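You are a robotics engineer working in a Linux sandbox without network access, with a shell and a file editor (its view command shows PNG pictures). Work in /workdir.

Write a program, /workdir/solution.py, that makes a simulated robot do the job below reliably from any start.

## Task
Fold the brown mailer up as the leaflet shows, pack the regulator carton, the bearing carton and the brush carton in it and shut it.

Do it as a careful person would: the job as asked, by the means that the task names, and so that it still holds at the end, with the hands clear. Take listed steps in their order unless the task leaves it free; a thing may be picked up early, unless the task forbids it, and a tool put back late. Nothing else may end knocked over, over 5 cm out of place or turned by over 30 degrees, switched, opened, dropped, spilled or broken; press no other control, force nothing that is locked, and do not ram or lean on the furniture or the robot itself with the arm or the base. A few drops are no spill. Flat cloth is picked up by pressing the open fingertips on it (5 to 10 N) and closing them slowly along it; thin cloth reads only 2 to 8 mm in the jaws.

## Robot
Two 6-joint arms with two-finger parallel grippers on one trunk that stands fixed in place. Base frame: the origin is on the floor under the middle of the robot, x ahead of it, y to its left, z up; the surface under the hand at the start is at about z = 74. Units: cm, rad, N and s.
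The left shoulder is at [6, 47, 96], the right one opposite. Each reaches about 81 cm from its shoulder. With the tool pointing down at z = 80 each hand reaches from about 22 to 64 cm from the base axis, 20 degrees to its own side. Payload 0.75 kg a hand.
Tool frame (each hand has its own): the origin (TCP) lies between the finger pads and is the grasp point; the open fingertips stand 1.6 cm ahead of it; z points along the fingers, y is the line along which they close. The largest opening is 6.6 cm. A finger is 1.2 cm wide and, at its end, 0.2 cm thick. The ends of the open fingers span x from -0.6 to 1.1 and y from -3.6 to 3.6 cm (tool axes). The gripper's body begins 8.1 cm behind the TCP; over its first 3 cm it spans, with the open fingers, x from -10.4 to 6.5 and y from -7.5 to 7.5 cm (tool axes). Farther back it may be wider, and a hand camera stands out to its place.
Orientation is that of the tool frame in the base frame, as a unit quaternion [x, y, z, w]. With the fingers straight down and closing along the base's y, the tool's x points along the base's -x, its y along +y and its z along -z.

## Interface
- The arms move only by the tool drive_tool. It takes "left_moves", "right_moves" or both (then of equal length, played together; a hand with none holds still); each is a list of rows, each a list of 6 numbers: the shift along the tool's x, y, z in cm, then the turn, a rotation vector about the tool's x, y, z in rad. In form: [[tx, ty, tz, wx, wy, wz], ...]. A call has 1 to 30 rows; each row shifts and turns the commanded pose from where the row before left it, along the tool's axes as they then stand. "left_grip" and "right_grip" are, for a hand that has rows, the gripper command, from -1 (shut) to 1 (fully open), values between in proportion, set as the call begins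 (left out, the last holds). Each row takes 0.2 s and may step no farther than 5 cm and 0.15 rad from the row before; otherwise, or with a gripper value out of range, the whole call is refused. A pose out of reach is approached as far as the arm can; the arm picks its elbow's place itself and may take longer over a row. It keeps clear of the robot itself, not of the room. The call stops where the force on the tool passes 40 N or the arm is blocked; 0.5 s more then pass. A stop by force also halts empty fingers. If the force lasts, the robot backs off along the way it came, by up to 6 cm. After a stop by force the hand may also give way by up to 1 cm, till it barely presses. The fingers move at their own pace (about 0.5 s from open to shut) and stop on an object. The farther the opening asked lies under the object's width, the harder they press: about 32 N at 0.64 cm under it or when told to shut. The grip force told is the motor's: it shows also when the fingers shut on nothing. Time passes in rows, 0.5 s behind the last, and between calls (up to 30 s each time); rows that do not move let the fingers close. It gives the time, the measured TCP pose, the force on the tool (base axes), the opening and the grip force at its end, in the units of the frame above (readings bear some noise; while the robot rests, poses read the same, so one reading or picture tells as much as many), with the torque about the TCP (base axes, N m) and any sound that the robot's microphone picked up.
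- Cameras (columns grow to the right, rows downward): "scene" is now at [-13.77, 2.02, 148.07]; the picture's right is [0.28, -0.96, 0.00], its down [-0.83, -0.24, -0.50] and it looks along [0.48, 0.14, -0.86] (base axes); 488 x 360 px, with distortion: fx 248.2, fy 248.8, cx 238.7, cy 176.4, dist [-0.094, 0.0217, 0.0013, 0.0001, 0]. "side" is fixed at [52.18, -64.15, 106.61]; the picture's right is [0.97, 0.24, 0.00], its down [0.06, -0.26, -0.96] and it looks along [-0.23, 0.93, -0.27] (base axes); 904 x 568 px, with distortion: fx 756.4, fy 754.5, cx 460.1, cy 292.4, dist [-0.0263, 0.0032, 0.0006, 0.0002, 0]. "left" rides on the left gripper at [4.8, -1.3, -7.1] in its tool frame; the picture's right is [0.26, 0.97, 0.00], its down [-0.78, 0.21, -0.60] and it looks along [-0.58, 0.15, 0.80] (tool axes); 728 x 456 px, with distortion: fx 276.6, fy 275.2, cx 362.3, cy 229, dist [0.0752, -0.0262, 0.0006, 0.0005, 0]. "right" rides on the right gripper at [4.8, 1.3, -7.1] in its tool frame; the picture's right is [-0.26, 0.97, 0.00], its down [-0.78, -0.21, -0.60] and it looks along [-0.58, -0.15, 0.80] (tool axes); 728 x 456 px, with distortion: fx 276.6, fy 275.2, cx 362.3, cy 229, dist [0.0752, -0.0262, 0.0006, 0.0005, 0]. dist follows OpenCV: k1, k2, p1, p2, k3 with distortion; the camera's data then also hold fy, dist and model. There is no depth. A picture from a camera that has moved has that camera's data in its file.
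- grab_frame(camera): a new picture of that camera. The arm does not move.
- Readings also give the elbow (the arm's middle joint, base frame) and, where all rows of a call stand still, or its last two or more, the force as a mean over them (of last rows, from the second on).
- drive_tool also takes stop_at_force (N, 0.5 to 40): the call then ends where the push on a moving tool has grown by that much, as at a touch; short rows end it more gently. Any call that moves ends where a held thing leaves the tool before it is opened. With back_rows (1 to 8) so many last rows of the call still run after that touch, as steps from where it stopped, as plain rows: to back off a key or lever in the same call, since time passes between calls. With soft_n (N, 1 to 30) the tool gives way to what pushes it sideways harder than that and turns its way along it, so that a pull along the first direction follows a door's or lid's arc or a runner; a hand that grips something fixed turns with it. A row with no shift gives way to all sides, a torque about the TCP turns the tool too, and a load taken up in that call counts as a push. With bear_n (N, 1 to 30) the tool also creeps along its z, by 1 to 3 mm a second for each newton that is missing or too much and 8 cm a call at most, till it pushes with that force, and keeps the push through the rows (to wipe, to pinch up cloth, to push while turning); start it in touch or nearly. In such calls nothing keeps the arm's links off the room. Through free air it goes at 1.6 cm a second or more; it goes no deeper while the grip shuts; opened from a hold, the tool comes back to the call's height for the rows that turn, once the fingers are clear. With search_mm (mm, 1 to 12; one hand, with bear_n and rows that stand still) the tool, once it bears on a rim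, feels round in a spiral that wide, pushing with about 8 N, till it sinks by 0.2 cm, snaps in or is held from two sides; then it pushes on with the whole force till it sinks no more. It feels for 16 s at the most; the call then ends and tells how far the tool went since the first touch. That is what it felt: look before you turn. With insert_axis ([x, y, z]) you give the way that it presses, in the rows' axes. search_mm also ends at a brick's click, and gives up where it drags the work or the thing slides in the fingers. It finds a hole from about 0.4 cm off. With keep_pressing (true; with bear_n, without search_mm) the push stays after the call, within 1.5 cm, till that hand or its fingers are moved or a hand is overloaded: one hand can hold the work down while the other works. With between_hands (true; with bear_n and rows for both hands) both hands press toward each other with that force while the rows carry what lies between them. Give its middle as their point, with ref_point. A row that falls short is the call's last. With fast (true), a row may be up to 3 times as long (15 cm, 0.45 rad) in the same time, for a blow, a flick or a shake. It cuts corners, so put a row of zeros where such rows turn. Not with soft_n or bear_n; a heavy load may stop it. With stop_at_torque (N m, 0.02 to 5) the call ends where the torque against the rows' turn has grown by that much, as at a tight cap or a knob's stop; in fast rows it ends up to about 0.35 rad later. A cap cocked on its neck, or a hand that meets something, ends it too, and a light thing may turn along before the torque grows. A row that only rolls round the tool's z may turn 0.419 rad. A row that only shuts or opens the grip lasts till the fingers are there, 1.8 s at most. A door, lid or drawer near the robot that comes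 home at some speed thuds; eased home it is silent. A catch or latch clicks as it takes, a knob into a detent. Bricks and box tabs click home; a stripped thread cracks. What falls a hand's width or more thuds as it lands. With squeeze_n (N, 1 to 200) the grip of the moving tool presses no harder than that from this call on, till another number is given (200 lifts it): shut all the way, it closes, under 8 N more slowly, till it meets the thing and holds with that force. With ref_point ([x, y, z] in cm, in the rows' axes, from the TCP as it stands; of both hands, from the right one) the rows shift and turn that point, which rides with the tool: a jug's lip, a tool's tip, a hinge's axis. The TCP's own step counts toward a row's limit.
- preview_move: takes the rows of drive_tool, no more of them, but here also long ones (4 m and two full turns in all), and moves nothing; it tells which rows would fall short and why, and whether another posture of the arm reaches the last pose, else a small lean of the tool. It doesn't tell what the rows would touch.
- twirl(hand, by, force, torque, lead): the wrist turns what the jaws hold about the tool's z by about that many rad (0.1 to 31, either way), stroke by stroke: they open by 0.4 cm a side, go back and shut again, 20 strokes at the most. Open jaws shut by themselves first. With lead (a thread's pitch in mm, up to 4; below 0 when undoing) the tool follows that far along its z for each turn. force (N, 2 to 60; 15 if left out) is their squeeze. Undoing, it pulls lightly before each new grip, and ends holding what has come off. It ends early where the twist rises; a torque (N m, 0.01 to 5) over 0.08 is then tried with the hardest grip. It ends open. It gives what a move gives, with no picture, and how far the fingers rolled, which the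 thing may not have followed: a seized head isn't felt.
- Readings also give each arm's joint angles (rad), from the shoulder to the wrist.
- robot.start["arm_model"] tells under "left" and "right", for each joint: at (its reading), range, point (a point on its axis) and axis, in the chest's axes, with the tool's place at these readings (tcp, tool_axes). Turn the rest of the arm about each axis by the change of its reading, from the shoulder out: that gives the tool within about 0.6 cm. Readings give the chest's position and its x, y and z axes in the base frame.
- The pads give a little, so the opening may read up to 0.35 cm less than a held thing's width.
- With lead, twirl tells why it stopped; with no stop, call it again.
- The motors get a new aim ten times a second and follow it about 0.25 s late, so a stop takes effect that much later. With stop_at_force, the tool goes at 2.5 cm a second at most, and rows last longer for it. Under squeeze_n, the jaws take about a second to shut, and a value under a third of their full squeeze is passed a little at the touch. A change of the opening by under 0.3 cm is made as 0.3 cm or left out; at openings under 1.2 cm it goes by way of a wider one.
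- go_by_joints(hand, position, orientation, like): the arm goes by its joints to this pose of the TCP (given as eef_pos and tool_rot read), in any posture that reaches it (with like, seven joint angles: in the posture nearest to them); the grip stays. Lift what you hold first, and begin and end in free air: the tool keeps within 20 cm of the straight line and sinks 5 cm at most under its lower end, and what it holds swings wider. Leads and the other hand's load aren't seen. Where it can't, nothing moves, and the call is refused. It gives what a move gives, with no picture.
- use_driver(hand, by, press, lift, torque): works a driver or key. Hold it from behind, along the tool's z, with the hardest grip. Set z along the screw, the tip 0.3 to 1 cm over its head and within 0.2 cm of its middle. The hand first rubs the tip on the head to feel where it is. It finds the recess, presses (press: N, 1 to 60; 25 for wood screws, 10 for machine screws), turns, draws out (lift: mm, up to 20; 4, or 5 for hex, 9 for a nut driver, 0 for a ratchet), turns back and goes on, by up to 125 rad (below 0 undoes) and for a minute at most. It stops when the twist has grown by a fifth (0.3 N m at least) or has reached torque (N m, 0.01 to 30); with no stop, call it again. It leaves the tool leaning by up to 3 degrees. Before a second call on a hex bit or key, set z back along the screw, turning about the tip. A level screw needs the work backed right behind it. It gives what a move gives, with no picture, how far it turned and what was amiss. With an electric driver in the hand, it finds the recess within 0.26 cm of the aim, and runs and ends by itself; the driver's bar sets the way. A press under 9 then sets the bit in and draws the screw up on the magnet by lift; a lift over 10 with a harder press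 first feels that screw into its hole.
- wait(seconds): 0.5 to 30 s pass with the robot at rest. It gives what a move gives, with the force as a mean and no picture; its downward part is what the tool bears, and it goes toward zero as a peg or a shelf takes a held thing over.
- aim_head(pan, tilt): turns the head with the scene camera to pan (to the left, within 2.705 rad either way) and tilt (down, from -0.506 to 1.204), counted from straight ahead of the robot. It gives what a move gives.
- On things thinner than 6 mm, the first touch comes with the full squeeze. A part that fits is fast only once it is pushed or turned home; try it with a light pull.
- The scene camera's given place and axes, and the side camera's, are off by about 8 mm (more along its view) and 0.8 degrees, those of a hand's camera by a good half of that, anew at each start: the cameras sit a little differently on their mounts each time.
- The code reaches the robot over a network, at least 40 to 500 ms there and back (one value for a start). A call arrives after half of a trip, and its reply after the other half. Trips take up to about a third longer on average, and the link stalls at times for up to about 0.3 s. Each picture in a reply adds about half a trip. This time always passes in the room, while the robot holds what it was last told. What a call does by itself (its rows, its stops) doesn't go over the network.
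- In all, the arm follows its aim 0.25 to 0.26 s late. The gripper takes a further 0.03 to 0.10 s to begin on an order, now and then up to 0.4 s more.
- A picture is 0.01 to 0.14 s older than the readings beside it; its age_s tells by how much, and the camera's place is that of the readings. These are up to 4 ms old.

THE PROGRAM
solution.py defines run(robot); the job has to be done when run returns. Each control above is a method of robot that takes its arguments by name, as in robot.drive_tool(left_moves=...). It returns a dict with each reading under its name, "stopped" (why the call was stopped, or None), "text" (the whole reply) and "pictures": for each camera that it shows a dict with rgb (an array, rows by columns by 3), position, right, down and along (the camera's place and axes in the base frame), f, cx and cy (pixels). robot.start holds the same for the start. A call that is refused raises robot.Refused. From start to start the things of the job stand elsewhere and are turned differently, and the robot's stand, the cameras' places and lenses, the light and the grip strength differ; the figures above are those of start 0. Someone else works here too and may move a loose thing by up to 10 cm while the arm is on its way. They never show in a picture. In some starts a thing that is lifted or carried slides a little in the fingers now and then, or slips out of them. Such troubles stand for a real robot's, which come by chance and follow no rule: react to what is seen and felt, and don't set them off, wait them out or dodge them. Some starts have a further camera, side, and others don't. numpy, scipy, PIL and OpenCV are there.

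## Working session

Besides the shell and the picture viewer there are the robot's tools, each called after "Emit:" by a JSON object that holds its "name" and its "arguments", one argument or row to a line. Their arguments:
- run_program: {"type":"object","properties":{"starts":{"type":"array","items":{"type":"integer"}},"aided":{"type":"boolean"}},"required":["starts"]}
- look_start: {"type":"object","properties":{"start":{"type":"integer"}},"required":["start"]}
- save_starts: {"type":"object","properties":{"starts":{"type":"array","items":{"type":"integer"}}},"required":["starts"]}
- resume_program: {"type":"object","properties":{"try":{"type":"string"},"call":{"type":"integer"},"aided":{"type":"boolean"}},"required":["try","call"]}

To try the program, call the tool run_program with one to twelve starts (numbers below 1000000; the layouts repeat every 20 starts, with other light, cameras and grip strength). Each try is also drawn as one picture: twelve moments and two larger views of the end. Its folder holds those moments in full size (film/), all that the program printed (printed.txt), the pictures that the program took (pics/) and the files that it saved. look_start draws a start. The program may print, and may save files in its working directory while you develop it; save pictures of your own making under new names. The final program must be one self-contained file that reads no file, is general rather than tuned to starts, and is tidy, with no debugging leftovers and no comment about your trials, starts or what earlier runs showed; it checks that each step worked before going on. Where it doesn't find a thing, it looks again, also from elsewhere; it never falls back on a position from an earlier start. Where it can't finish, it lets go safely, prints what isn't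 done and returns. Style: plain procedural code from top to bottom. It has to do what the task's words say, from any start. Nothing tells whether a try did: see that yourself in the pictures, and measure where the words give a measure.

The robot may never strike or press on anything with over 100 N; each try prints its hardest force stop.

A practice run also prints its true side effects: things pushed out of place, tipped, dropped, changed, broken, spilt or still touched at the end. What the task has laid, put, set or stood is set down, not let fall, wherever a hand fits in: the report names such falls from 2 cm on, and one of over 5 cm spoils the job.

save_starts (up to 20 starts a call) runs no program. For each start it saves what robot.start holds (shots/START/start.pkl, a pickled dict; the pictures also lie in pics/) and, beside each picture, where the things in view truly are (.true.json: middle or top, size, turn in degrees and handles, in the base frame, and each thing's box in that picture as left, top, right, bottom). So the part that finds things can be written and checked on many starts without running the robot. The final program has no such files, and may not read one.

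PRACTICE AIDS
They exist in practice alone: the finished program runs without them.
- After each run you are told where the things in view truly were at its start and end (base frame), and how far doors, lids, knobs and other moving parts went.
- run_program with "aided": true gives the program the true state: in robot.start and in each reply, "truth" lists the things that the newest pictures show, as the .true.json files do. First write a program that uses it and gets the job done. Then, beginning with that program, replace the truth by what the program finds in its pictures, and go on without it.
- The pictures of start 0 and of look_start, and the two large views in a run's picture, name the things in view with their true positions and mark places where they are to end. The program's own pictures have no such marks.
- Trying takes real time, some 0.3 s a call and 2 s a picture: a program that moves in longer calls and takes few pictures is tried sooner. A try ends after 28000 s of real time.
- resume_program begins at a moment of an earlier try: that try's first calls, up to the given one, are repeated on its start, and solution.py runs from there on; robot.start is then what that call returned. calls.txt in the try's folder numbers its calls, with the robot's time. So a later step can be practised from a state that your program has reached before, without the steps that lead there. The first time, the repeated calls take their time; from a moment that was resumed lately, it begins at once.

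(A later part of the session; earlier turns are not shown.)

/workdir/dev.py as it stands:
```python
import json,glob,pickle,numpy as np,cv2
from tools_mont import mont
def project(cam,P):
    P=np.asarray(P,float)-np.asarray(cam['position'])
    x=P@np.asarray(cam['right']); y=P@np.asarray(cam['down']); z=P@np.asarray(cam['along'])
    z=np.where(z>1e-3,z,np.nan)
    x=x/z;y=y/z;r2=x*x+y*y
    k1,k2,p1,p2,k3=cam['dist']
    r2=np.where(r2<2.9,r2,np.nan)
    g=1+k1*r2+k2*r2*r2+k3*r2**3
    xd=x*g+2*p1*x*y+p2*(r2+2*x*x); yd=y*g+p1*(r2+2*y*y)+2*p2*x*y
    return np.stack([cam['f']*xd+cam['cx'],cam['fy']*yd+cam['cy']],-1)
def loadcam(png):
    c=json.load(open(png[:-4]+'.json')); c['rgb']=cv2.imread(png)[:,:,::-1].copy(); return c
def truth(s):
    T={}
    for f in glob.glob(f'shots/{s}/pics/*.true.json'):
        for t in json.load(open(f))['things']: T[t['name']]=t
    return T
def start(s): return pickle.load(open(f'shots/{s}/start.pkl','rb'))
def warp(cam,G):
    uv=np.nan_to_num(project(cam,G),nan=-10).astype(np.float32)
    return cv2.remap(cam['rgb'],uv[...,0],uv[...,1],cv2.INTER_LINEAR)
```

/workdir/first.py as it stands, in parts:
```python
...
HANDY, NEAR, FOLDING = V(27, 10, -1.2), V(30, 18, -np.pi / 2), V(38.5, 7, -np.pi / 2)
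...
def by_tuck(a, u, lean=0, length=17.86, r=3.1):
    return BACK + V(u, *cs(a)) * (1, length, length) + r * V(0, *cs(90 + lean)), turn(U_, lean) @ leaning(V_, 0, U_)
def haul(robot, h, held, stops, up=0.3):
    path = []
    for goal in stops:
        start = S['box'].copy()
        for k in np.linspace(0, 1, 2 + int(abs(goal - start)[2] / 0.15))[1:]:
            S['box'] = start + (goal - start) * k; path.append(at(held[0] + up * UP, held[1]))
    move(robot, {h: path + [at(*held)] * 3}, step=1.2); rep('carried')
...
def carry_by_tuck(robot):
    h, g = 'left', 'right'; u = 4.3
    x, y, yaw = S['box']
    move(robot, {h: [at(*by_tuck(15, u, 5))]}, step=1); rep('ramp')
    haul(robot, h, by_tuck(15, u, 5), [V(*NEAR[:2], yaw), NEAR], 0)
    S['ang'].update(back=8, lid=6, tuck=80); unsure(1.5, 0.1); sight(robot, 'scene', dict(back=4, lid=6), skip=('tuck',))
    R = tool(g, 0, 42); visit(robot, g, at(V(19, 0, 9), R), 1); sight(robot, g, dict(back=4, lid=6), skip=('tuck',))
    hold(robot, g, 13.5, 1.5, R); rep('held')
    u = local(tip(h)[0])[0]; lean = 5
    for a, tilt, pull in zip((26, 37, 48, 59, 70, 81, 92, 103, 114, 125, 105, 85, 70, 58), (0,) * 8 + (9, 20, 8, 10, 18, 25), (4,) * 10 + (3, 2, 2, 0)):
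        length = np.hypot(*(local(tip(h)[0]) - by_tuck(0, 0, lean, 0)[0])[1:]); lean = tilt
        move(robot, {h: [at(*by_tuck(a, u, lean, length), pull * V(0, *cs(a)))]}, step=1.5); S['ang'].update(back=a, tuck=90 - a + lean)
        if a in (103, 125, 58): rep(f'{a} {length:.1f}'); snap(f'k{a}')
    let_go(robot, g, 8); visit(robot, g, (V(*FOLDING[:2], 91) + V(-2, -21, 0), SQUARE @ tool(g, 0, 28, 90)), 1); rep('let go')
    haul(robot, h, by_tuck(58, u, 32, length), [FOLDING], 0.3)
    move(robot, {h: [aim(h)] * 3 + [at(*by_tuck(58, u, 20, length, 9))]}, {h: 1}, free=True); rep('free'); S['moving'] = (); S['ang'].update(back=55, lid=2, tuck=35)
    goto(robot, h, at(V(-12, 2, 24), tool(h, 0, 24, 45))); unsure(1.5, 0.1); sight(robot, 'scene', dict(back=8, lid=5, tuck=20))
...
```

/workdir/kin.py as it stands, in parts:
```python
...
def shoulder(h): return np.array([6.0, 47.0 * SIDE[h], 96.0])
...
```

```bash
cd /workdir && cat vis.py kin.py geo.py
```

```text
import cv2
from scipy.ndimage import map_coordinates
from scipy.optimize import minimize
from mot import *
from geo import *
CARTONS = {'regulator': (8.5, 5.2, 2.0), 'bearing': (4.6, 4.6, 1.7), 'brush': (6.2, 3.6, 1.6)}
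MOUNT = [0.35] * 3 + [0.009] * 3
JOINT = [0.015, 0.02, 0.02, 0.04, 0.04, 0.05]
SLOT = {'left': slice(3, 15), 'right': slice(15, 27), 'scene': slice(27, 33)}
def begin_vision():
    S['fix'] = np.zeros(33); S['cov'] = np.diag(V(3, 3, 0.1, *(JOINT + MOUNT) * 2, *[0.9] * 3, *[0.015] * 3) ** 2)
def colours(pic):
    f = cv2.GaussianBlur(pic['rgb'].astype(np.float32), (0, 0), 0.7) + 4
    a, b, g = np.log(f[..., 0] / f[..., 1]), np.log(f[..., 1] / f[..., 2]), f[..., 1]
    like = (abs(a - b + 0.38) < 0.11) & (abs(a + b + 0.08) < 0.3) & (g > 70)
    a0, b0, g0 = [np.median(c[like]) if like.sum() > 300 else d for c, d in ((a, -0.23), (b, 0.15), (g, 130))]
    a, b, lit = a - a0, b - b0, g > 0.36 * g0
    return {'edge': f[..., 0] - np.exp(a0 + 0.185) * g,
            'bench': lit & (abs(a) < 0.12) & (abs(b) < 0.11),
            'card': lit & (a > 0.27) & (a < 0.6) & (b > 0.02) & (b < 0.36),
            'label': (g > 1.25 * g0) & (a > 0.08) & (a < 0.3) & (b < 0.02) & (b > -0.3),
            'regulator': (b < -0.3) & (a < 0.1) & (f[..., 2] > 0.45 * g0),
            'bearing': lit & (b > 0.42) & (a > 0.1),
            'brush': (g > 0.3 * g0) & (a < -0.14) & (b > -0.02)}
def lens(name, pic, fix=None):
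    fix = S['fix'][SLOT[name]] if fix is None else fix
    centre, axes = pic['position'], np.column_stack([pic['right'], pic['down'], pic['along']]); R = axes
    if name in SIDE:
        p0, R0 = fk(name, pic['q']); p, R = fk(name, pic['q'] + fix[:6])
        centre, axes = p + R @ R0.T @ (centre - p0), R @ R0.T @ axes
    centre, axes = centre + R @ fix[-6:-3], Rot.from_rotvec(R @ fix[-3:]).as_matrix() @ axes
    k1, k2, p1, p2, k3 = pic['dist']
    def project(P):
        Q = (P - centre) @ axes; z = np.maximum(Q[..., 2], 0.5); x, y = Q[..., 0] / z, Q[..., 1] / z
        r = np.minimum(x * x + y * y, 2.9); g = 1 + r * (k1 + r * (k2 + r * k3)); near = r < 2.9
        x, y = x * g + near * (2 * p1 * x * y + p2 * (r + 2 * x * x)), y * g + near * (p1 * (r + 2 * y * y) + 2 * p2 * x * y)
        return np.stack([pic['f'] * x + pic['cx'], pic['fy'] * y + pic['cy']], -1)
    return project, centre
def sample(image, px, outside=0.0):
    return map_coordinates(image.astype(np.float32), [px[..., 1], px[..., 0]], order=1, cval=outside)
def rim(name):
    P = np.array(PANELS[name][3], float); D = np.roll(P, -1, 0) - P; L = np.linalg.norm(D, axis=1)
    turn = np.sign((P[:, 0] * D[:, 1] - P[:, 1] * D[:, 0]).sum())
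    rows = [(*(p + d * t), 0.15, *(d / n * turn), 0, min(t, 1 - t) * n > 0.25) for p, d, n in zip(P, D, L) if n > 0 for t in np.arange(0, 1, 1 / np.ceil(n / 0.5))]
    rows = np.array(rows); return rows[:, :3], rows[:, 3:6], rows[:, 6] > 0
RIMS = {name: rim(name) for name in PANELS}
def placed(name, box, ang):
    R, t = fold(name, ang); B = rz(box[2]); return B @ R, B @ t + V(box[0], box[1], TABLE)
def outline(project, centre, box, ang, shape, skip=()):
    mask = np.zeros(shape, np.uint8); parts = []
    for name, (P, T, use) in RIMS.items():
        R, t = placed(name, box, ang); W = P @ R.T + t; N = R[:, 2]
        cv2.fillPoly(mask, [(project(W) * 4).round().astype(np.int32)], 1, shift=2)
        facing = np.sign((centre - W) @ N); out = np.cross(T, UP)
        lift = 0.15 * facing * (((centre - W) * (out @ R.T)).sum(1) < 0)
        W = W + lift[:, None] * N; px = project(W); along = project(W + 0.1 * T @ R.T) - px
        n = along[:, ::-1] * (1, -1); n /= np.linalg.norm(n, axis=1)[:, None] + 1e-9
        n *= np.sign(((project(W + 0.1 * out @ R.T) - px) * n).sum(1))[:, None]
        if name not in skip: parts.append((np.full(use.sum(), name), (P + lift[:, None] * UP)[use], px[use], n[use]))
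    names, P, px, n = (np.concatenate(c) for c in zip(*parts))
    free = (sample(mask, px + 3 * n, 1) < 0.3) & (sample(mask, px + 6 * n, 1) < 0.3) & (sample(mask, px - 3 * n) > 0.7)
    return names[free], P[free], px[free], n[free]
def edges(col, px, n, reach):
    s = np.arange(-reach - 3, reach + 3.1, 0.5); X = px[:, None] + n[:, None] * s[:, None]
    c = sample(col['edge'], X); inner, outer = sample(col['card'], X) > 0.5, sample(col['bench'], X) > 0.5
    g = (c[:, 4:-8] - c[:, 8:-4]) * (inner[:, :-12] & outer[:, 12:])
    j = (g * (1 - 0.4 * abs(s[6:-6]) / reach)).argmax(1); i = np.arange(len(j)); g = c[:, 4:-8] - c[:, 8:-4]
    good = inner[i, j] & outer[i, j + 12] & (g[i, j] > 5) & (j > 0) & (j < g.shape[1] - 1); j = np.clip(j, 1, g.shape[1] - 2)
    bend = np.minimum(g[i, j - 1] - 2 * g[i, j] + g[i, j + 1], -1e-3)
    return good, s[6:-6][j] + np.clip(0.25 * (g[i, j - 1] - g[i, j + 1]) / bend, -1, 1)
def locate(name, pic, loose={}, learn=False, skip=()):
    col = colours(pic); keys = list(loose); own = np.arange(33)[SLOT[name]]
    start = np.r_[S['box'], S['fix'][3:], np.zeros(6), [S['ang'].get(k, 0) for k in keys]]; x = start.copy()
    wobble = ([0.05] * 3 + [0.003] * 3) if name in SIDE else ([0.05] * 3 + [0.0003] * 3)
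    prior = np.diag(np.r_[np.zeros(33), wobble, list(loose.values())] ** 2); prior[:33, :33] = S['cov']; weight = np.linalg.inv(prior)
    def model(x):
        fix = x[own].copy(); fix[-6:] += x[33:39]
        return *lens(name, pic, fix), x[:3], {**S['ang'], **dict(zip(keys, x[39:]))}
    def pixels(x, names, P):
        project, _, box, ang = model(x); W = np.zeros_like(P)
        for k in set(names):
            R, t = placed(k, box, ang); W[names == k] = P[names == k] @ R.T + t
        return project(W)
    for reach in (36, 28, 20, 12, 8, 5, 3, 3) if name in SIDE else (8, 6, 4, 3, 2, 2):
        names, P, px, n = outline(*model(x), col['card'].shape, skip); good, miss = edges(col, px, n, reach)
        if good.sum() < 12: return None
        names, P, px, n, miss = names[good], P[good], px[good], n[good], miss[good]; J = np.zeros((len(P), len(x)))
        for i in (0, 1, 2, *own, *range(33, len(x))):
            J[:, i] = ((pixels(x + 1e-4 * np.eye(len(x))[i], names, P) - px) * n).sum(1) / 1e-4
        step = np.zeros(len(x)); scale = max(0.8, reach / 5)
        for k in range(6):
            w = 0.3 / scale ** 2 / (1 + ((miss - J @ step) / (scale * max(1, 3 - k))) ** 2); H = J.T @ (J * w[:, None]) + weight
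            step = np.linalg.solve(H, J.T @ (w * miss) + weight @ (start - x))
        x += step
    fits = abs(miss - J @ step) < 1.5; cov = np.linalg.inv(H)
    S['seen'] = (model(x), px, n, miss, names)
    if fits.sum() < 20: return None
    S['box'] = x[:3]
    if learn:
        S['fix'], S['cov'] = x[:33], cov[:33, :33]
        for h in SIDE:
            off = x[SLOT[h]][:6]; S['aim'][h] = S['aim'][h] + off - S['off'][h]; S['off'][h] = off
    else: S['cov'][:3, :3] = cov[:3, :3]
    return {'points': int(fits.sum()), 'share': fits.sum() / len(good), **{k: x[39 + i] for i, k in enumerate(keys) if cov[39 + i, 39 + i] < (loose[k] / 3) ** 2}}
def unsure(shift=0.6, turn=0.04):
    S['cov'][:3] = 0; S['cov'][:, :3] = 0; S['cov'][:3, :3] = np.diag(V(shift, shift, turn) ** 2)
GRID = np.stack([*np.meshgrid(np.arange(-5, 95, 0.5), np.arange(-65, 85, 0.5), indexing='ij'), np.full((200, 300), TABLE)], -1)
def plan_view(name, pic, image, height=0):
    return sample(image, lens(name, pic)[0](GRID + height * UP))
def relief(pic):
    col = colours(pic); spot = lambda r: cv2.getStructuringElement(cv2.MORPH_ELLIPSE, (r, r))
    things = cv2.morphologyEx((plan_view('scene', pic, col['bench'] | col['card']) < 0.5).astype(np.uint8), cv2.MORPH_OPEN, spot(4))
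    white = cv2.morphologyEx((plan_view('scene', pic, col['label']) > 0.5).astype(np.uint8), cv2.MORPH_CLOSE, spot(3))
    stands, feet = np.zeros_like(white), np.ones_like(white); eye = (pic['position'][1::-1] - GRID[0, 0, 1::-1]) * 2
    for contour in cv2.findContours(cv2.morphologyEx(white, cv2.MORPH_OPEN, spot(3)), cv2.RETR_EXTERNAL, cv2.CHAIN_APPROX_SIMPLE)[0]:
        if cv2.contourArea(contour) < 400: continue
        hull = cv2.approxPolyDP(cv2.convexHull(contour), 2, True)[:, 0]; cv2.fillConvexPoly(stands, hull, 1)
        for a, b in zip(hull, np.roll(hull, -1, 0)):
            if unit((b - a)[::-1] * (1, -1)) @ unit(eye - (a + b) / 2) > 0.7: cv2.line(feet, a.tolist(), b.tolist(), 0)
    tall = cv2.dilate(stands * np.minimum(1.1 * cv2.distanceTransform(feet, cv2.DIST_L2, 3), 28), spot(7))
    return np.maximum(2.5 * (things | stands), tall)
def find_blank(name, pic):
    col = colours(pic); view = plan_view(name, pic, col['card']) - plan_view(name, pic, col['bench']); best = (0, None)
    view = cv2.copyMakeBorder(view, 66, 66, 66, 66, cv2.BORDER_CONSTANT)
    for yaw in np.radians(np.arange(-180, 180, 3)):
        shape = np.zeros((133, 133), np.uint8)
        for n in PANELS: cv2.fillPoly(shape, [((corners(n, {}) @ rz(yaw).T)[:, 1::-1] * 8 + 264).round().astype(np.int32)], 1, shift=2)
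        score = cv2.matchTemplate(view, (2.0 * shape - cv2.dilate(shape, np.ones((9, 9)))).astype(np.float32), cv2.TM_CCORR) / shape.sum()
        i = np.unravel_index(score.argmax(), score.shape)
        if score[i] > best[0]: best = (score[i], V(*GRID[i][:2], yaw))
    return best
def cuboid(kind, spot, base=0):
    corners = np.array([(a, b, c) for a in (-0.5, 0.5) for b in (-0.5, 0.5) for c in (0, 1)]) * CARTONS[kind]
    return corners @ rz(spot[2]).T + V(spot[0], spot[1], TABLE + base)
def find_carton(name, pic, kind, near=None, within=14):
    col = colours(pic); project = lens(name, pic)[0]; a, b, c = CARTONS[kind]
    body, label = [cv2.blur(plan_view(name, pic, col[k], c), (9, 9)) for k in (kind, 'label')]
    clear = cv2.blur(plan_view(name, pic, col['label'] | col['card'], c), (25, 25))
    hint = np.sqrt(body * label) * (clear < 0.6)
    if near is not None: hint *= np.linalg.norm(GRID[..., :2] - near[:2], axis=-1) < within
    if hint.max() < 0.08: return None
    guess = GRID[np.unravel_index(hint.argmax(), hint.shape)]
    span = project(np.array([guess + V(u, v, z) for u in (-7, 7) for v in (-7, 7) for z in (0, c)]))
    low, high = np.maximum(span.min(0), 0).astype(int), np.minimum(span.max(0), pic['rgb'].shape[1::-1]).astype(int)
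    k = max(1, int(np.sqrt(np.prod(high - low) / 6000))); rows, cols = np.mgrid[low[1]:high[1]:k, low[0]:high[0]:k].reshape(2, -1)
    vote = (1.0 * col[kind] + 0.8 * col['label'] - col['bench'] - col['card'] - sum(col[o] for o in CARTONS if o != kind) - 0.05)[rows, cols]; px = np.c_[cols, rows]
    def inside(spot):
        hull = cv2.convexHull(project(cuboid(kind, spot)).astype(np.float32))[:, 0]; d = np.roll(hull, -1, 0) - hull
        n = d[:, ::-1] * (1, -1) / (np.linalg.norm(d, axis=1)[:, None] + 1e-6)
        return np.clip(0.5 - (px @ n.T - (hull * n).sum(1)).max(1) / (1.5 * k), 0, 1)
    tries = [minimize(lambda s: -vote @ inside(s), s, method='Nelder-Mead', options={'initial_simplex': s + np.vstack([np.zeros(3), np.diag([1, 1, 0.3])]), 'xatol': 0.01, 'fatol': 0.5}) for s in [V(*guess[:2], t) for t in np.arange(0, np.pi, np.pi / 4)]]
    best = min(tries, key=lambda t: t.fun)
    area = cv2.contourArea(cv2.convexHull(project(cuboid(kind, best.x)).astype(np.float32))) / k ** 2
    return best.x, -best.fun / area
def picture(name):
    return {**S['pics'][name], 'q': q_now(name) - S['off'][name] if name in SIDE else None}
def overlay(pic, tag=''):
    (project, centre, box, ang), px, n, miss, names = S['seen']; im = pic['rgb'][:, :, ::-1].copy()
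    for k, (P, T, use) in RIMS.items():
        R, t = placed(k, box, ang); cv2.polylines(im, [(project(P @ R.T + t) * 4).round().astype(np.int32)], True, (255, 255, 0), 1, cv2.LINE_AA, 2)
    for p, m in zip(px + n * miss[:, None], miss): cv2.circle(im, tuple((p * 4).round().astype(int).tolist()), 5, (0, 0, 255) if abs(m) > 1.5 else (0, 255, 255), -1, cv2.LINE_AA, 2)
    cv2.putText(im, tag, (5, 20), 0, 0.6, (255, 255, 255), 2); return im
import numpy as np
from scipy.spatial.transform import Rotation as Rot

SIDE = {'left': 1.0, 'right': -1.0}
UPPER, BEND, FORE, HAND = 30.594, 0.1974, 30.0, 19.97
Q_LOW = np.array([-3.05, -1.81, 0.035, -3.05, -1.83, -3.05])
Q_HIGH = np.array([3.05, 1.221, 3.10, 3.05, 2.19, 3.05])

def rx(a):
    c, s = np.cos(a), np.sin(a); return np.array([[1, 0, 0], [0, c, -s], [0, s, c]])
def ry(a):
    c, s = np.cos(a), np.sin(a); return np.array([[c, 0, s], [0, 1, 0], [-s, 0, c]])
def rz(a):
    c, s = np.cos(a), np.sin(a); return np.array([[c, -s, 0], [s, c, 0], [0, 0, 1]])
def shoulder(h): return np.array([6.0, 47.0 * SIDE[h], 96.0])
def fk(h, q, links=False):
    s = -SIDE[h]
    A = rz(s * q[0])
    e = shoulder(h) + A @ ry(q[1] + BEND) @ [0, 0, UPPER]
    F = A @ ry(q[1] + q[2])
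    w = e + F[:, 2] * FORE
    R = F @ rz(s * q[3]) @ ry(q[4]) @ rz(s * q[5])
    if links: return e, w, w + R[:, 2] * HAND, R
    return w + R[:, 2] * HAND, R
def ik(h, p, R, near=None):
    s = -SIDE[h]
    d = np.asarray(p) - R[:, 2] * HAND - shoulder(h)
    az = np.arctan2(d[1], d[0]); r = np.hypot(d[0], d[1]); L = np.hypot(r, d[2])
    if L > UPPER + FORE - 0.02: return None
    up = np.arctan2(r, d[2]) - np.arccos(np.clip((UPPER**2 + L*L - FORE**2) / (2*UPPER*L), -1, 1))
    fo = np.arctan2(r - UPPER*np.sin(up), d[2] - UPPER*np.cos(up))
    M = (rz(az) @ ry(fo)).T @ R
    b = np.arccos(np.clip(M[2, 2], -1, 1)); a = np.arctan2(M[1, 2], M[0, 2]); c = np.arctan2(M[2, 1], -M[2, 0])
    wrap = lambda x: (x + np.pi) % (2*np.pi) - np.pi
    c1 = np.array([s*az, up - BEND, fo - up + BEND, s*a, b, s*c])
    c2 = np.array([s*az, up - BEND, fo - up + BEND, s*wrap(a+np.pi), -b, s*wrap(c+np.pi)])
    if near is None: return c1
    return min((c1, c2), key=lambda q: np.abs(q - near).sum())
def joints(r, h): return np.array(r[h + '_joint angles'])[[0, 1, 3, 4, 5, 6]]
def pose(r, h): return np.array(r[h + '_eef_pos']), Rot.from_quat(r[h + '_tool_rot']).as_matrix()
def axes(h, q):
    s = -SIDE[h]
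    A = rz(s * q[0]); F = A @ ry(q[1] + q[2]); G = F @ rz(s * q[3]); R = G @ ry(q[4])
    e, w, p, _ = fk(h, q, True)
    return np.array([[0, 0, s], A[:, 1], A[:, 1], s * F[:, 2], G[:, 1], s * R[:, 2]]), np.array([shoulder(h), shoulder(h), e, w, w, w])
def jac(h, q, p):
    a, o = axes(h, q)
    return np.vstack([np.cross(a, p - o).T, a.T])
import numpy as np
from scipy.spatial.transform import Rotation as Rot
def sym(P): return [(u, v) for u, v in P] + [(-u, v) for u, v in P[::-1]]
PANELS = {'base': (None, (0, 0), (0, 1), sym([(8.82, -5.65), (8.82, 5.65)])),
 'front': ('base', (0, -5.65), (0, -1), sym([(8.5, -5.65), (8.5, -12.55), (1.05, -12.55), (0.7, -11.8), (0.1, -11.5)])),
 'back': ('base', (0, 5.65), (0, 1), sym([(8.5, 5.65), (8.5, 12.55)])),
 'lid': ('back', (0, 12.55), (0, 1), sym([(7.7, 12.55), (7.7, 23.51)])),
 'tuck': ('lid', (0, 23.51), (0, 1), sym([(7.26, 23.51), (7.26, 27.4), (7.08, 28.3), (6.6, 29.05), (5.9, 29.55), (5.0, 29.72)]))}
for s, n in ((1, 'R'), (-1, 'L')):
    m = lambda P, t=1: [(s * u, t * v) for u, v in P]
    for t, w in ((-1, 'front'), (1, 'back')):
        PANELS[w + 'ear' + n] = (w, (8.5 * s, 0), (s, 0), m([(8.5, 5.83), (13.8, 5.83), (13.8, 10.73), (11.35, 12.13), (8.5, 12.3)], t))
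    PANELS['outer' + n] = ('base', (8.82 * s, 0), (s, 0), m([(8.82, -5.78), (15.72, -5.78), (15.72, 5.78), (8.82, 5.78)]))
    PANELS['top' + n] = ('outer' + n, (15.72 * s, 0), (s, 0), m([(15.72, -5.45), (16.4, -5.45), (16.4, 5.45), (15.72, 5.45)]))
    PANELS['inner' + n] = ('top' + n, (16.4 * s, 0), (s, 0), m([(16.4, -5.4), (23.18, -5.1), (23.18, 5.1), (16.4, 5.4)]))
    PANELS['wing' + n] = ('lid', (7.7 * s, 0), (s, 0), m([(7.7, 12.7), (9.62, 13.23), (11.24, 14.37), (12.63, 15.88), (13.72, 17.49), (13.71, 20.69), (7.7, 22.8)]))
def fold(name, ang):
    if name == 'base': return np.eye(3), np.zeros(3)
    parent, at, out, _ = PANELS[name]
    R0, t0 = fold(parent, ang); at = np.array([*at, 0.15])
    R = Rot.from_rotvec(np.radians(ang.get(name, 0)) * np.array([out[1], -out[0], 0.])).as_matrix()
    return R0 @ R, R0 @ (at - R @ at) + t0
def corners(name, ang):
    R, t = fold(name, ang); P = np.array(PANELS[name][3], float)
    return np.c_[P, np.full(len(P), 0.15)] @ R.T + t
```

```bash
cd /workdir && cat dry.py tmp/all.sh views.py; nproc; free -g
```

```text
import numpy as np, cv2, sys, importlib
from kin import *
from geo import *
import mot
from mot import S
from dev import start, truth
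def hexa(a, b, n=0.7):
    # a,b = (x0,x1,y0,y1,z) two end rectangles; surface samples
    out = []
    for t in np.linspace(0, 1, max(2, int(abs(a[4]-b[4])/n)+2)):
        x0, x1, y0, y1, z = np.array(a)*(1-t)+np.array(b)*t
        X, Y = np.meshgrid(np.linspace(x0, x1, max(2, int(abs(x1-x0)/n)+2)), np.linspace(y0, y1, max(2, int(abs(y1-y0)/n)+2)))
        k = np.ones(X.shape, bool)
        if 0 < t < 1: k[1:-1, 1:-1] = False
        out.append(np.c_[X[k], Y[k], np.full(k.sum(), z)])
    return np.vstack(out)
FING = np.vstack([hexa((-.6, .6, 0, .2, 1.6), (-2.6, 3.0, 0.1, 2.5, -3.7), .5), hexa((-2.6, 3.0, .1, 2.5, -3.7), (-2.6, 3.0, .1, 2.5, -8), .8)])
BODY = np.vstack([hexa((-3.5, 3.5, -7.5, 7.5, -8), (-3.5, 3.5, -7.5, 7.5, -10.5)), hexa((3.5, 6.5, -2.8, 2.8, -8), (3.5, 6.5, -2.8, 2.8, -10)),
    hexa((-12, -4, -2.7, 2.7, -9.3), (-12, -4, -2.7, 2.7, -14)), hexa((-3, 3, -3, 3, -10.5), (-3, 3, -3, 3, -22), 1.2)])
def cloud(p, R, w):
    F = np.vstack([FING+[0, w/2, 0], (FING+[0, w/2, 0])*[1, -1, 1]])
    return F@R.T+p, BODY@R.T+p
def pdist(P, name, ang):
    R, t = fold(name, ang); Q = (P-t)@R; V = np.array(PANELS[name][3], float); A = V; B = np.roll(V, -1, 0); D = B-A
    d = Q[:, None, :2]-A; k = np.clip((d*D).sum(-1)/((D*D).sum(-1)+1e-9), 0, 1)
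    e = np.linalg.norm(d-k[..., None]*D, axis=-1).min(1)
    cr = ((A[:, 1] > Q[:, None, 1]) != (B[:, 1] > Q[:, None, 1])) & (d[..., 0] < D[:, 0]*d[..., 1]/np.where(D[:, 1] == 0, 1e-9, D[:, 1]))
    e[cr.sum(1) % 2 == 1] = 0
    return np.hypot(e, Q[:, 2]-0.15).min()-0.15
class Fake:
    class Refused(Exception): pass
    def __init__(s, n):
        s.start = start(n); s.q = {h: joints(s.start, h) for h in SIDE}; s.cmd = {h: pose(s.start, h) for h in SIDE}; s.w = {h: 6.6 for h in SIDE}; s.t = 0; s.shots = []; s.truth = list(truth(n).values()); s.start['truth'] = s.truth; s.n = n; s.bad = {}
        s.cartons = {k: np.array([*t['centre'][:2], np.radians(t['yaw'])]) for k in ('regulator', 'bearing', 'brush') for t in [truth(n)[k + ' carton']]}
    def reply(s):
        r = dict(time=s.t, stopped=None, text='', truth=s.truth, pictures={})
        for h in SIDE:
            q = S['aim'][h]-S['off'][h]; p, R = fk(h, q)
            r.update({h+'_eef_pos': p, h+'_tool_rot': Rot.from_matrix(R).as_quat(), h+'_joint angles': np.insert(q, 2, 0), h+'_grip_width': s.w[h], h+'_contact_force': -S['push'][h], h+'_finger_force': 0.0})
        return r
    def drive_tool(s, **a):
        n = max(len(a.get(h+'_moves', [])) for h in SIDE); s.t += 0.2*n+0.7; worst = {}
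        for h in SIDE:
            if h+'_grip' in a: s.w[h] = 3.3*(a[h+'_grip']+1)
            for m in a.get(h+'_moves', []):
                if np.linalg.norm(m[:3]) > 5 or np.linalg.norm(m[3:]) > 0.15: print('   !!! ROW TOO LONG', h, m)
        from scipy.spatial import cKDTree
        rows = S['rows']; c = S['box']; B = rz(c[2]); C = np.array([c[0], c[1], 74.])
        for i in range(n):
            cl = {}
            for h in SIDE:
                q = rows[h][i] if h in rows else S['aim'][h]
                cl[h] = cloud(*fk(h, q), s.w[h])
                if h not in rows: continue
                e, w, _, _ = fk(h, q, True); worst[h[0]+':reach'] = min(worst.get(h[0]+':reach', 99), 60.6-np.linalg.norm(w-shoulder(h)))
                worst[h[0]+':q5'] = min(worst.get(h[0]+':q5', 99), abs(q[4])*5)
                A = np.vstack(cl[h])
                worst[h[0]+':beam'] = min(worst.get(h[0]+':beam', 99), np.hypot(np.maximum(A[:, 0]-17.7, 0), np.maximum(A[:, 2]-83.3, 0)).min())
                worst[h[0]+':table'] = min(worst.get(h[0]+':table', 99), cl[h][1][:, 2].min()-76)
                if 'heights' in S:
                    from first import height_at
                    ring = np.array([(3.2*np.cos(t), 3.2*np.sin(t), -1) for t in np.arange(0, 6.2, 0.8)] + [(0, 0, -3.4)])
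                    Q = np.vstack([A[::5], (np.linspace(w, e, 9)[:, None] + ring).reshape(-1, 3)]); H = height_at(Q, S['heights'])
                    if (H > 3).any(): worst[h[0]+':stand'] = min(worst.get(h[0]+':stand', 99), ((Q[:, 2] - 74 - H)[H > 3]).min() / 2.4 - 1)
                if i % 2 == 0 or i == n-1:
                  for part, P in zip('fb', cl[h]):
                    P = (P-C)@B
                    for name in PANELS:
                        if name in S['touching'].get(h, ()) and part == 'f' or corners(name, S['ang'])[:, 2].max() < 0.5 or name in S['moving']: continue
                        k = h[0]+part+':'+name; worst[k] = min(worst.get(k, 99), pdist(P, name, S['ang']))
            worst['hands'] = min(worst.get('hands', 99), cKDTree(np.vstack(cl['left'])).query(np.vstack(cl['right']), distance_upper_bound=5)[0].min())
        import traceback; st = [f.name for f in traceback.extract_stack()][::-1]; st = st[st.index('move') + 1:]; where = '<'.join(st[:2])
        for k, v in worst.items():
            if v < (0.05 if k[1] == 'f' else 0.45) and not (k[1] == 'f' and st[0] in ('roll_side', 'fold_wing', 'shut', 'seat', 'push_ear')):
                d = s.bad.setdefault((S.get('stage', '')[6:], where), {}); d[k] = min(d.get(k, 9), round(float(v), 1))
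        return s.reply()
    def wait(s, seconds): return s.reply()
    def grab_frame(s, camera):
        r = s.reply(); r['pictures'] = {camera: None}; return r
    def check(s, tag):
        c = S['box']; B = rz(c[2]); C = np.array([c[0], c[1], 74.]); out = {}
        for h in SIDE:
            for part, P in zip('fb', cloud(*fk(h, S['aim'][h]), s.w[h])):
                for name in PANELS:
                    if corners(name, S['ang'])[:, 2].max() > 0.5:
                        d = pdist((P-C)@B, name, S['ang'])
                        if d < 1: out[h[0]+part+':'+name] = round(float(d), 1)
        if s.want: print('   snap', tag, out)
    def snap(s, tag):
        c = S['box']; B = rz(c[2]); C = np.array([c[0], c[1], 74.]); k = 7; ims = []
        for ax in (np.array([[1, 0, 0], [0, -1, 0]]), np.array([[1, 0, 0], [0, 0, -1]]), np.array([[0, 1, 0], [0, 0, -1]])):
            top = ax[1, 1] != 0; im = np.full((330, 420 if ax[0, 0] else 330, 3), 255, np.uint8)
            px = lambda P: ((P@ax.T)*k+[im.shape[1]/2, 200 if top else 310]).round().astype(np.int32)
            beam = (np.array([[17.7, y, z] for y, z in ((-40, 77), (50, 77), (50, 83.3), (-40, 83.3))])-C)@B
            cv2.polylines(im, [px(beam)], True, (160, 160, 160))
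            for h, col in (('left', (255, 120, 0)), ('right', (0, 150, 0))):
                for x, y in px((np.vstack(cloud(*fk(h, S['aim'][h]), s.w[h]))-C)@B): cv2.circle(im, (int(x), int(y)), 0, col)
            for name in PANELS: cv2.polylines(im, [px(corners(name, S['ang']))], True, (0, 0, 200))
            ims.append(im)
        im = np.hstack(ims); cv2.putText(im, tag, (5, 15), 0, 0.5, (0, 0, 0)); s.shots.append(im)
if __name__ == '__main__':
    r = Fake(int(sys.argv[1])); S['fake'] = r; r.want = sys.argv[2:]
    import solution, os; S['talk'] = os.environ.get('TALK')
    try: solution.run(r)
    except ValueError as e:
        import traceback; print([(f.name, f.lineno) for f in traceback.extract_tb(e.__traceback__)][1:-2], e)
    finally:
        for k, v in r.bad.items(): print('  ', *k, ' '.join(f'{a}={b}' for a, b in v.items()))
        print('time', round(r.t), 'calls', S['calls'])
        if r.shots: cv2.imwrite('tmp/d.png', np.vstack(r.shots))
cd /workdir; for n in "$@"; do echo $n; done | xargs -P2 -I{} sh -c 'python dry.py {} > tmp/dry{}.txt 2>&1'
for n in "$@"; do echo "== $n"; grep -vE "fold_over<fold_front lb:lid=0.1|push_ear<stage_. .b:wing.=-0.1 .:table=0.4$|push_ear<stage_. .b:inner|goto<fetch l:table=0.4$|haul<stage_m|dip_lid<stage_q r:table=-0.1$" tmp/dry$n.txt | cut -c1-220; done
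import sys,glob,cv2,numpy as np
from tools_mont import mont
d=sorted(glob.glob('runs/'+sys.argv[1]+'*'))[-1]; fs=sorted(glob.glob(d+'/view_*.jpg')); fs=eval('fs['+sys.argv[2]+']') if ':' in sys.argv[2] else [f for f in fs if int(f[-7:-4]) in eval('['+sys.argv[2]+']')]
w=int(sys.argv[4]) if len(sys.argv)>4 else 440; n=int(sys.argv[3]); ims=[cv2.resize(cv2.imread(f),(w,w*456//728),interpolation=cv2.INTER_AREA) for f in fs]
ims+=[ims[0]*0]*(-len(ims)%n); cv2.imwrite('tmp/a.png',np.vstack([np.hstack(ims[i:i+n]) for i in range(0,len(ims),n)]))
2
               total        used        free      shared  buff/cache   available
Mem:               3           0           3           0           0           3
Swap:              0           0           0
```

```bash
cd /workdir && cat > /tmp/t.py <<'E'
import sys; sys.path.insert(0,'/workdir')
from first import *
S['box']=FOLDING.copy(); S['off']={h:np.zeros(6) for h in SIDE}
for a in (58,65,72):
  for lean in (25,32,38,45):
    row=[]
    for r in (3.1,5,6.5,8,9):
        t=at(*by_tuck(a,4.3,lean,17.86,r)); q=ik('left',t[0]-1.6*t[1][:,2],t[1])
        row.append('  --  ' if q is None else f"{60.6-np.linalg.norm(fk('left',q,True)[1]-shoulder('left')):5.1f}/{q[4]:.2f}")
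    print(a,lean,row)
E
python /tmp/t.py
```

```text
58 25 ['  0.7/1.40', '  0.7/1.43', '  0.7/1.46', '  0.6/1.49', '  0.5/1.52']
58 32 ['  2.7/1.19', '  2.8/1.22', '  2.9/1.24', '  3.0/1.26', '  3.0/1.28']
58 38 ['  4.2/1.07', '  4.5/1.09', '  4.7/1.11', '  4.9/1.14', '  5.0/1.15']
58 45 ['  5.9/0.97', '  6.4/0.99', '  6.7/1.01', '  7.0/1.03', '  7.1/1.05']
65 25 ['  1.6/1.36', '  1.5/1.39', '  1.5/1.42', '  1.3/1.46', '  1.2/1.48']
65 32 ['  3.5/1.18', '  3.6/1.21', '  3.7/1.24', '  3.7/1.26', '  3.7/1.28']
65 38 ['  5.1/1.08', '  5.3/1.10', '  5.5/1.13', '  5.6/1.15', '  5.6/1.17']
65 45 ['  6.8/0.99', '  7.1/1.01', '  7.4/1.03', '  7.6/1.06', '  7.7/1.07']
72 25 ['  2.5/1.33', '  2.4/1.37', '  2.3/1.40', '  2.2/1.43', '  2.0/1.46']
72 32 ['  4.4/1.18', '  4.5/1.21', '  4.5/1.24', '  4.4/1.27', '  4.4/1.29']
72 38 ['  6.0/1.08', '  6.1/1.11', '  6.2/1.14', '  6.3/1.16', '  6.3/1.18']
72 45 ['  7.6/1.00', '  7.9/1.03', '  8.1/1.06', '  8.3/1.08', '  8.4/1.10']
```

```bash
cd /workdir && sed -i 's/at(\*by_tuck(58, u, 20, length, 9))/at(*by_tuck(58, u, 32, length, 8.5))/' first.py && bash tmp/all.sh 0 10
```

```text
== 0
   sh descend<rock l:stand=0.2
   sh rock<lift_by_tuck l:stand=-0.2
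   sh feel<rock l:stand=-0.2
   sh lift_by_tuck<stage_c l:stand=-0.2
   k0 carry_by_tuck<stage_d hands=0.3
   g0 rock<lift_edge lb:wingL=0.3
   g overfold_back<stage_e l:stand=-1.4
   d fold_over<fold_front lb:lid=-0.1 lb:tuck=-0.1 lb:wingR=0.1
   d fold_front<stage_f lb:tuck=0.2
   f visit<glance lb:tuck=0.3
   f goto<push_ear l:stand=-1.9
   f push_ear<stage_g l:stand=-1.8 lb:wingL=-0.1 lb:tuck=0.0 l:table=0.4
   rb roll_side<stage_j rb:tuck=-0.1
   rb seat<stage_j rb:tuck=-0.1
   rb let_go<seat rb:tuck=-0.1
   s2 visit<glance rf:tuck=-0.1 rb:tuck=-0.1 lb:tuck=0.1
   s2 leave_front<stage_k lb:tuck=0.1
   s2 raise_side<stage_k lb:tuck=-0.1
   s3 roll_side<stage_l lb:tuck=-0.1
   s3 seat<stage_l lb:tuck=-0.1
   s3 feel<seat lb:tuck=0.0
   s3 let_go<seat lb:tuck=-0.1
   s3 visit<glance lf:tuck=0.0 lb:tuck=-0.1
   box leave_front<stage_m rb:tuck=0.1
   box visit<glance rb:tuck=0.1
   m put<pack rb:tuck=-0.1 rb:lid=0.2 lb:tuck=-0.1 lb:lid=0.1
   m descend<put rb:lid=0.1 rb:tuck=-0.1 lb:lid=0.1 lb:tuck=-0.1
time 1035 calls 520
== 10
   k0 carry_by_tuck<stage_d hands=0.3
   g0 rock<lift_edge lb:wingL=0.3
   g overfold_back<stage_e l:stand=-6.7
   d fold_over<fold_front lb:lid=-0.1 lb:tuck=-0.1 lb:wingR=0.1
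   d fold_front<stage_f lb:tuck=0.2
   f visit<glance lb:tuck=0.3
   f goto<push_ear l:stand=-6.5
   f push_ear<stage_g l:stand=-7.3 lb:wingL=-0.1 lb:tuck=0.0 l:table=0.4
   rb roll_side<stage_j rb:tuck=-0.1
   rb seat<stage_j rb:tuck=-0.1
   rb let_go<seat rb:tuck=-0.1
   s2 visit<glance rf:tuck=-0.1 rb:tuck=-0.1 lb:tuck=0.1
   s2 leave_front<stage_k lb:tuck=0.1
   s2 raise_side<stage_k lb:tuck=-0.1
   s3 roll_side<stage_l lb:tuck=-0.1
   s3 seat<stage_l lb:tuck=-0.1
   s3 feel<seat lb:tuck=0.0
   s3 let_go<seat lb:tuck=-0.1
   s3 visit<glance lf:tuck=0.0 lb:tuck=-0.1
   box leave_front<stage_m rb:tuck=0.1
   box visit<glance rb:tuck=0.1
   m put<pack rb:tuck=-0.1 rb:lid=0.1
   m descend<put rb:lid=0.1 rb:tuck=-0.1
   t goto<fold_wing l:stand=0.4
time 900 calls 449
```

```bash
cd /workdir && cat > /tmp/t.py <<'E'
import numpy as np, cv2
ims=[]
for k in (0,1):
    H=np.load(f'/workdir/tmp/relief{k}.npy'); im=cv2.applyColorMap((np.clip(H/28,0,1)**.5*255).astype(np.uint8),cv2.COLORMAP_JET)[::-1,::-1]
    im=cv2.resize(im,None,fx=2,fy=2,interpolation=cv2.INTER_NEAREST).copy()
    for x in range(0,95,20): cv2.putText(im,str(x),(2,int(400-(x+5)*4)),0,.4,(255,255,255))
    for y in range(-60,85,20): cv2.putText(im,str(y),(int(600-(y+65)*4),395),0,.4,(255,255,255))
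    ims.append(im)
a=np.hstack(ims)
b=np.hstack([cv2.resize(cv2.imread(f'/workdir/shots/{n}/pics/000_scene.png'),(600,443)) for n in (0,10)])
cv2.imwrite('/workdir/tmp/a.png',np.vstack([a,b]))
E
python /tmp/t.py; ls shots/0 shots/0/pics
```

```text
shots/0:
pics
start.pkl

shots/0/pics:
000_left.json
000_left.png
000_left.true.json
000_right.json
000_right.png
000_right.true.json
000_scene.json
000_scene.png
000_scene.true.json
000_side.json
000_side.png
000_side.true.json
```

View /workdir/tmp/a.png

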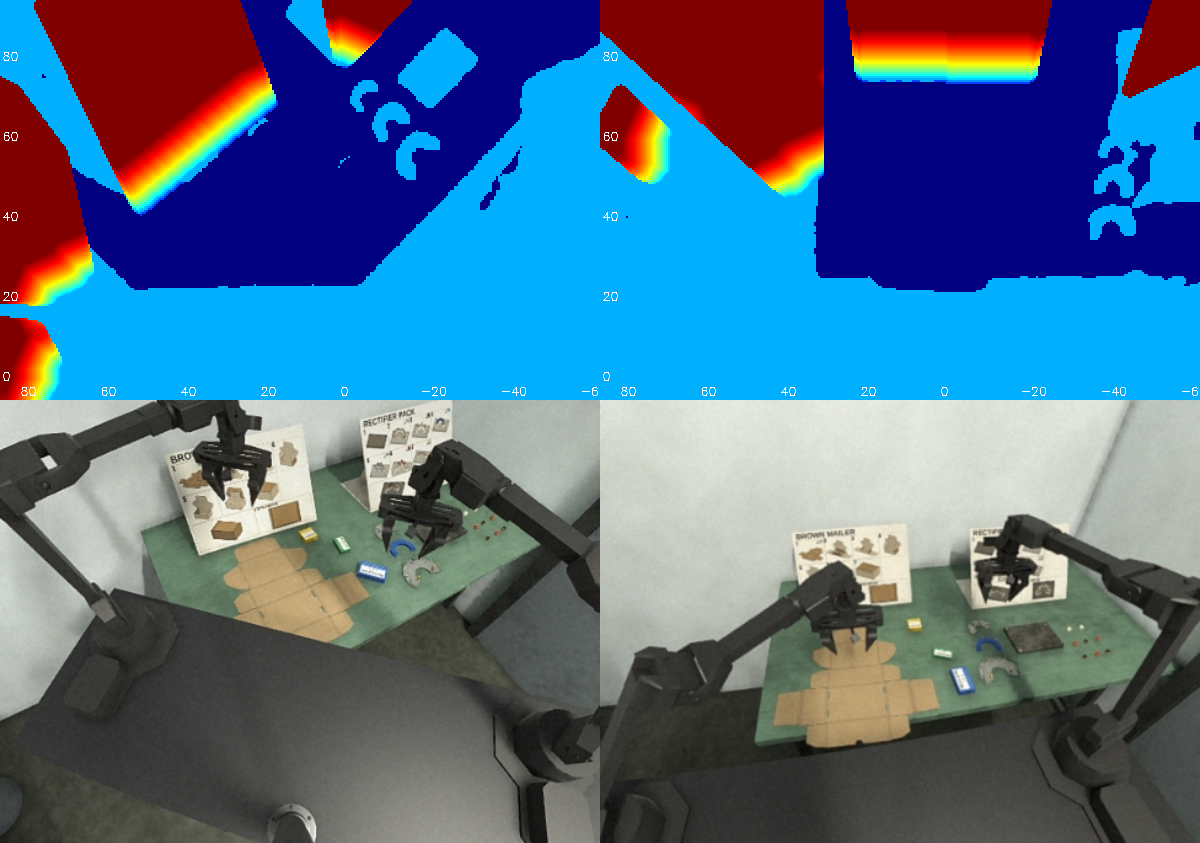

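```bash
cd /workdir && python - <<'E'
s=open('first.py').read()
s=s.replace("114, 125, 105, 85, 70, 58), (0,) * 8 + (9, 20, 8, 10, 18, 25)","114, 125, 105, 85, 75, 66), (0,) * 8 + (9, 20, 8, 10, 18, 24)")
s=s.replace("if a in (103, 125, 58)","if a in (103, 125, 66)")
s=s.replace("haul(robot, h, by_tuck(58, u, 32, length), [FOLDING], 0.3)","haul(robot, h, by_tuck(66, u, 26, length), [FOLDING], 0.2)")
s=s.replace("at(*by_tuck(58, u, 32, length, 8.5))","at(*by_tuck(66, u, 28, length, 8.5))")
s=s.replace("S['ang'].update(back=55, lid=2, tuck=35)","S['ang'].update(back=55, lid=2, tuck=15)")
open('first.py','w').write(s)
E
bash tmp/all.sh 0 | head -30
```

```text
== 0
   sh descend<rock l:stand=0.2
   sh rock<lift_by_tuck l:stand=-0.2
   sh feel<rock l:stand=-0.2
   sh lift_by_tuck<stage_c l:stand=-0.2
   k0 carry_by_tuck<stage_d hands=0.2
   g0 rock<lift_edge lb:wingL=0.3
   g overfold_back<stage_e l:stand=-1.4
   d fold_over<fold_front lb:lid=-0.1 lb:tuck=-0.1 lb:wingR=0.1
   f goto<push_ear l:stand=-1.9
   f push_ear<stage_g l:stand=-1.8 lb:wingL=-0.1 lb:tuck=0.3 l:table=0.4
   s2 visit<glance rb:tuck=-0.1
   s2 raise_side<stage_k lb:tuck=-0.1
   s3 roll_side<stage_l lb:tuck=-0.1
   s3 seat<stage_l lb:tuck=-0.1
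   s3 feel<seat lb:tuck=0.4
   s3 let_go<seat lb:tuck=-0.1
   s3 visit<glance lb:tuck=-0.1
   m put<pack rb:tuck=-0.1 rb:lid=0.2 lb:tuck=-0.1 lb:lid=0.1
   m descend<put rb:lid=0.1 rb:tuck=-0.1 lb:lid=0.1 lb:tuck=-0.1
time 1035 calls 520
```

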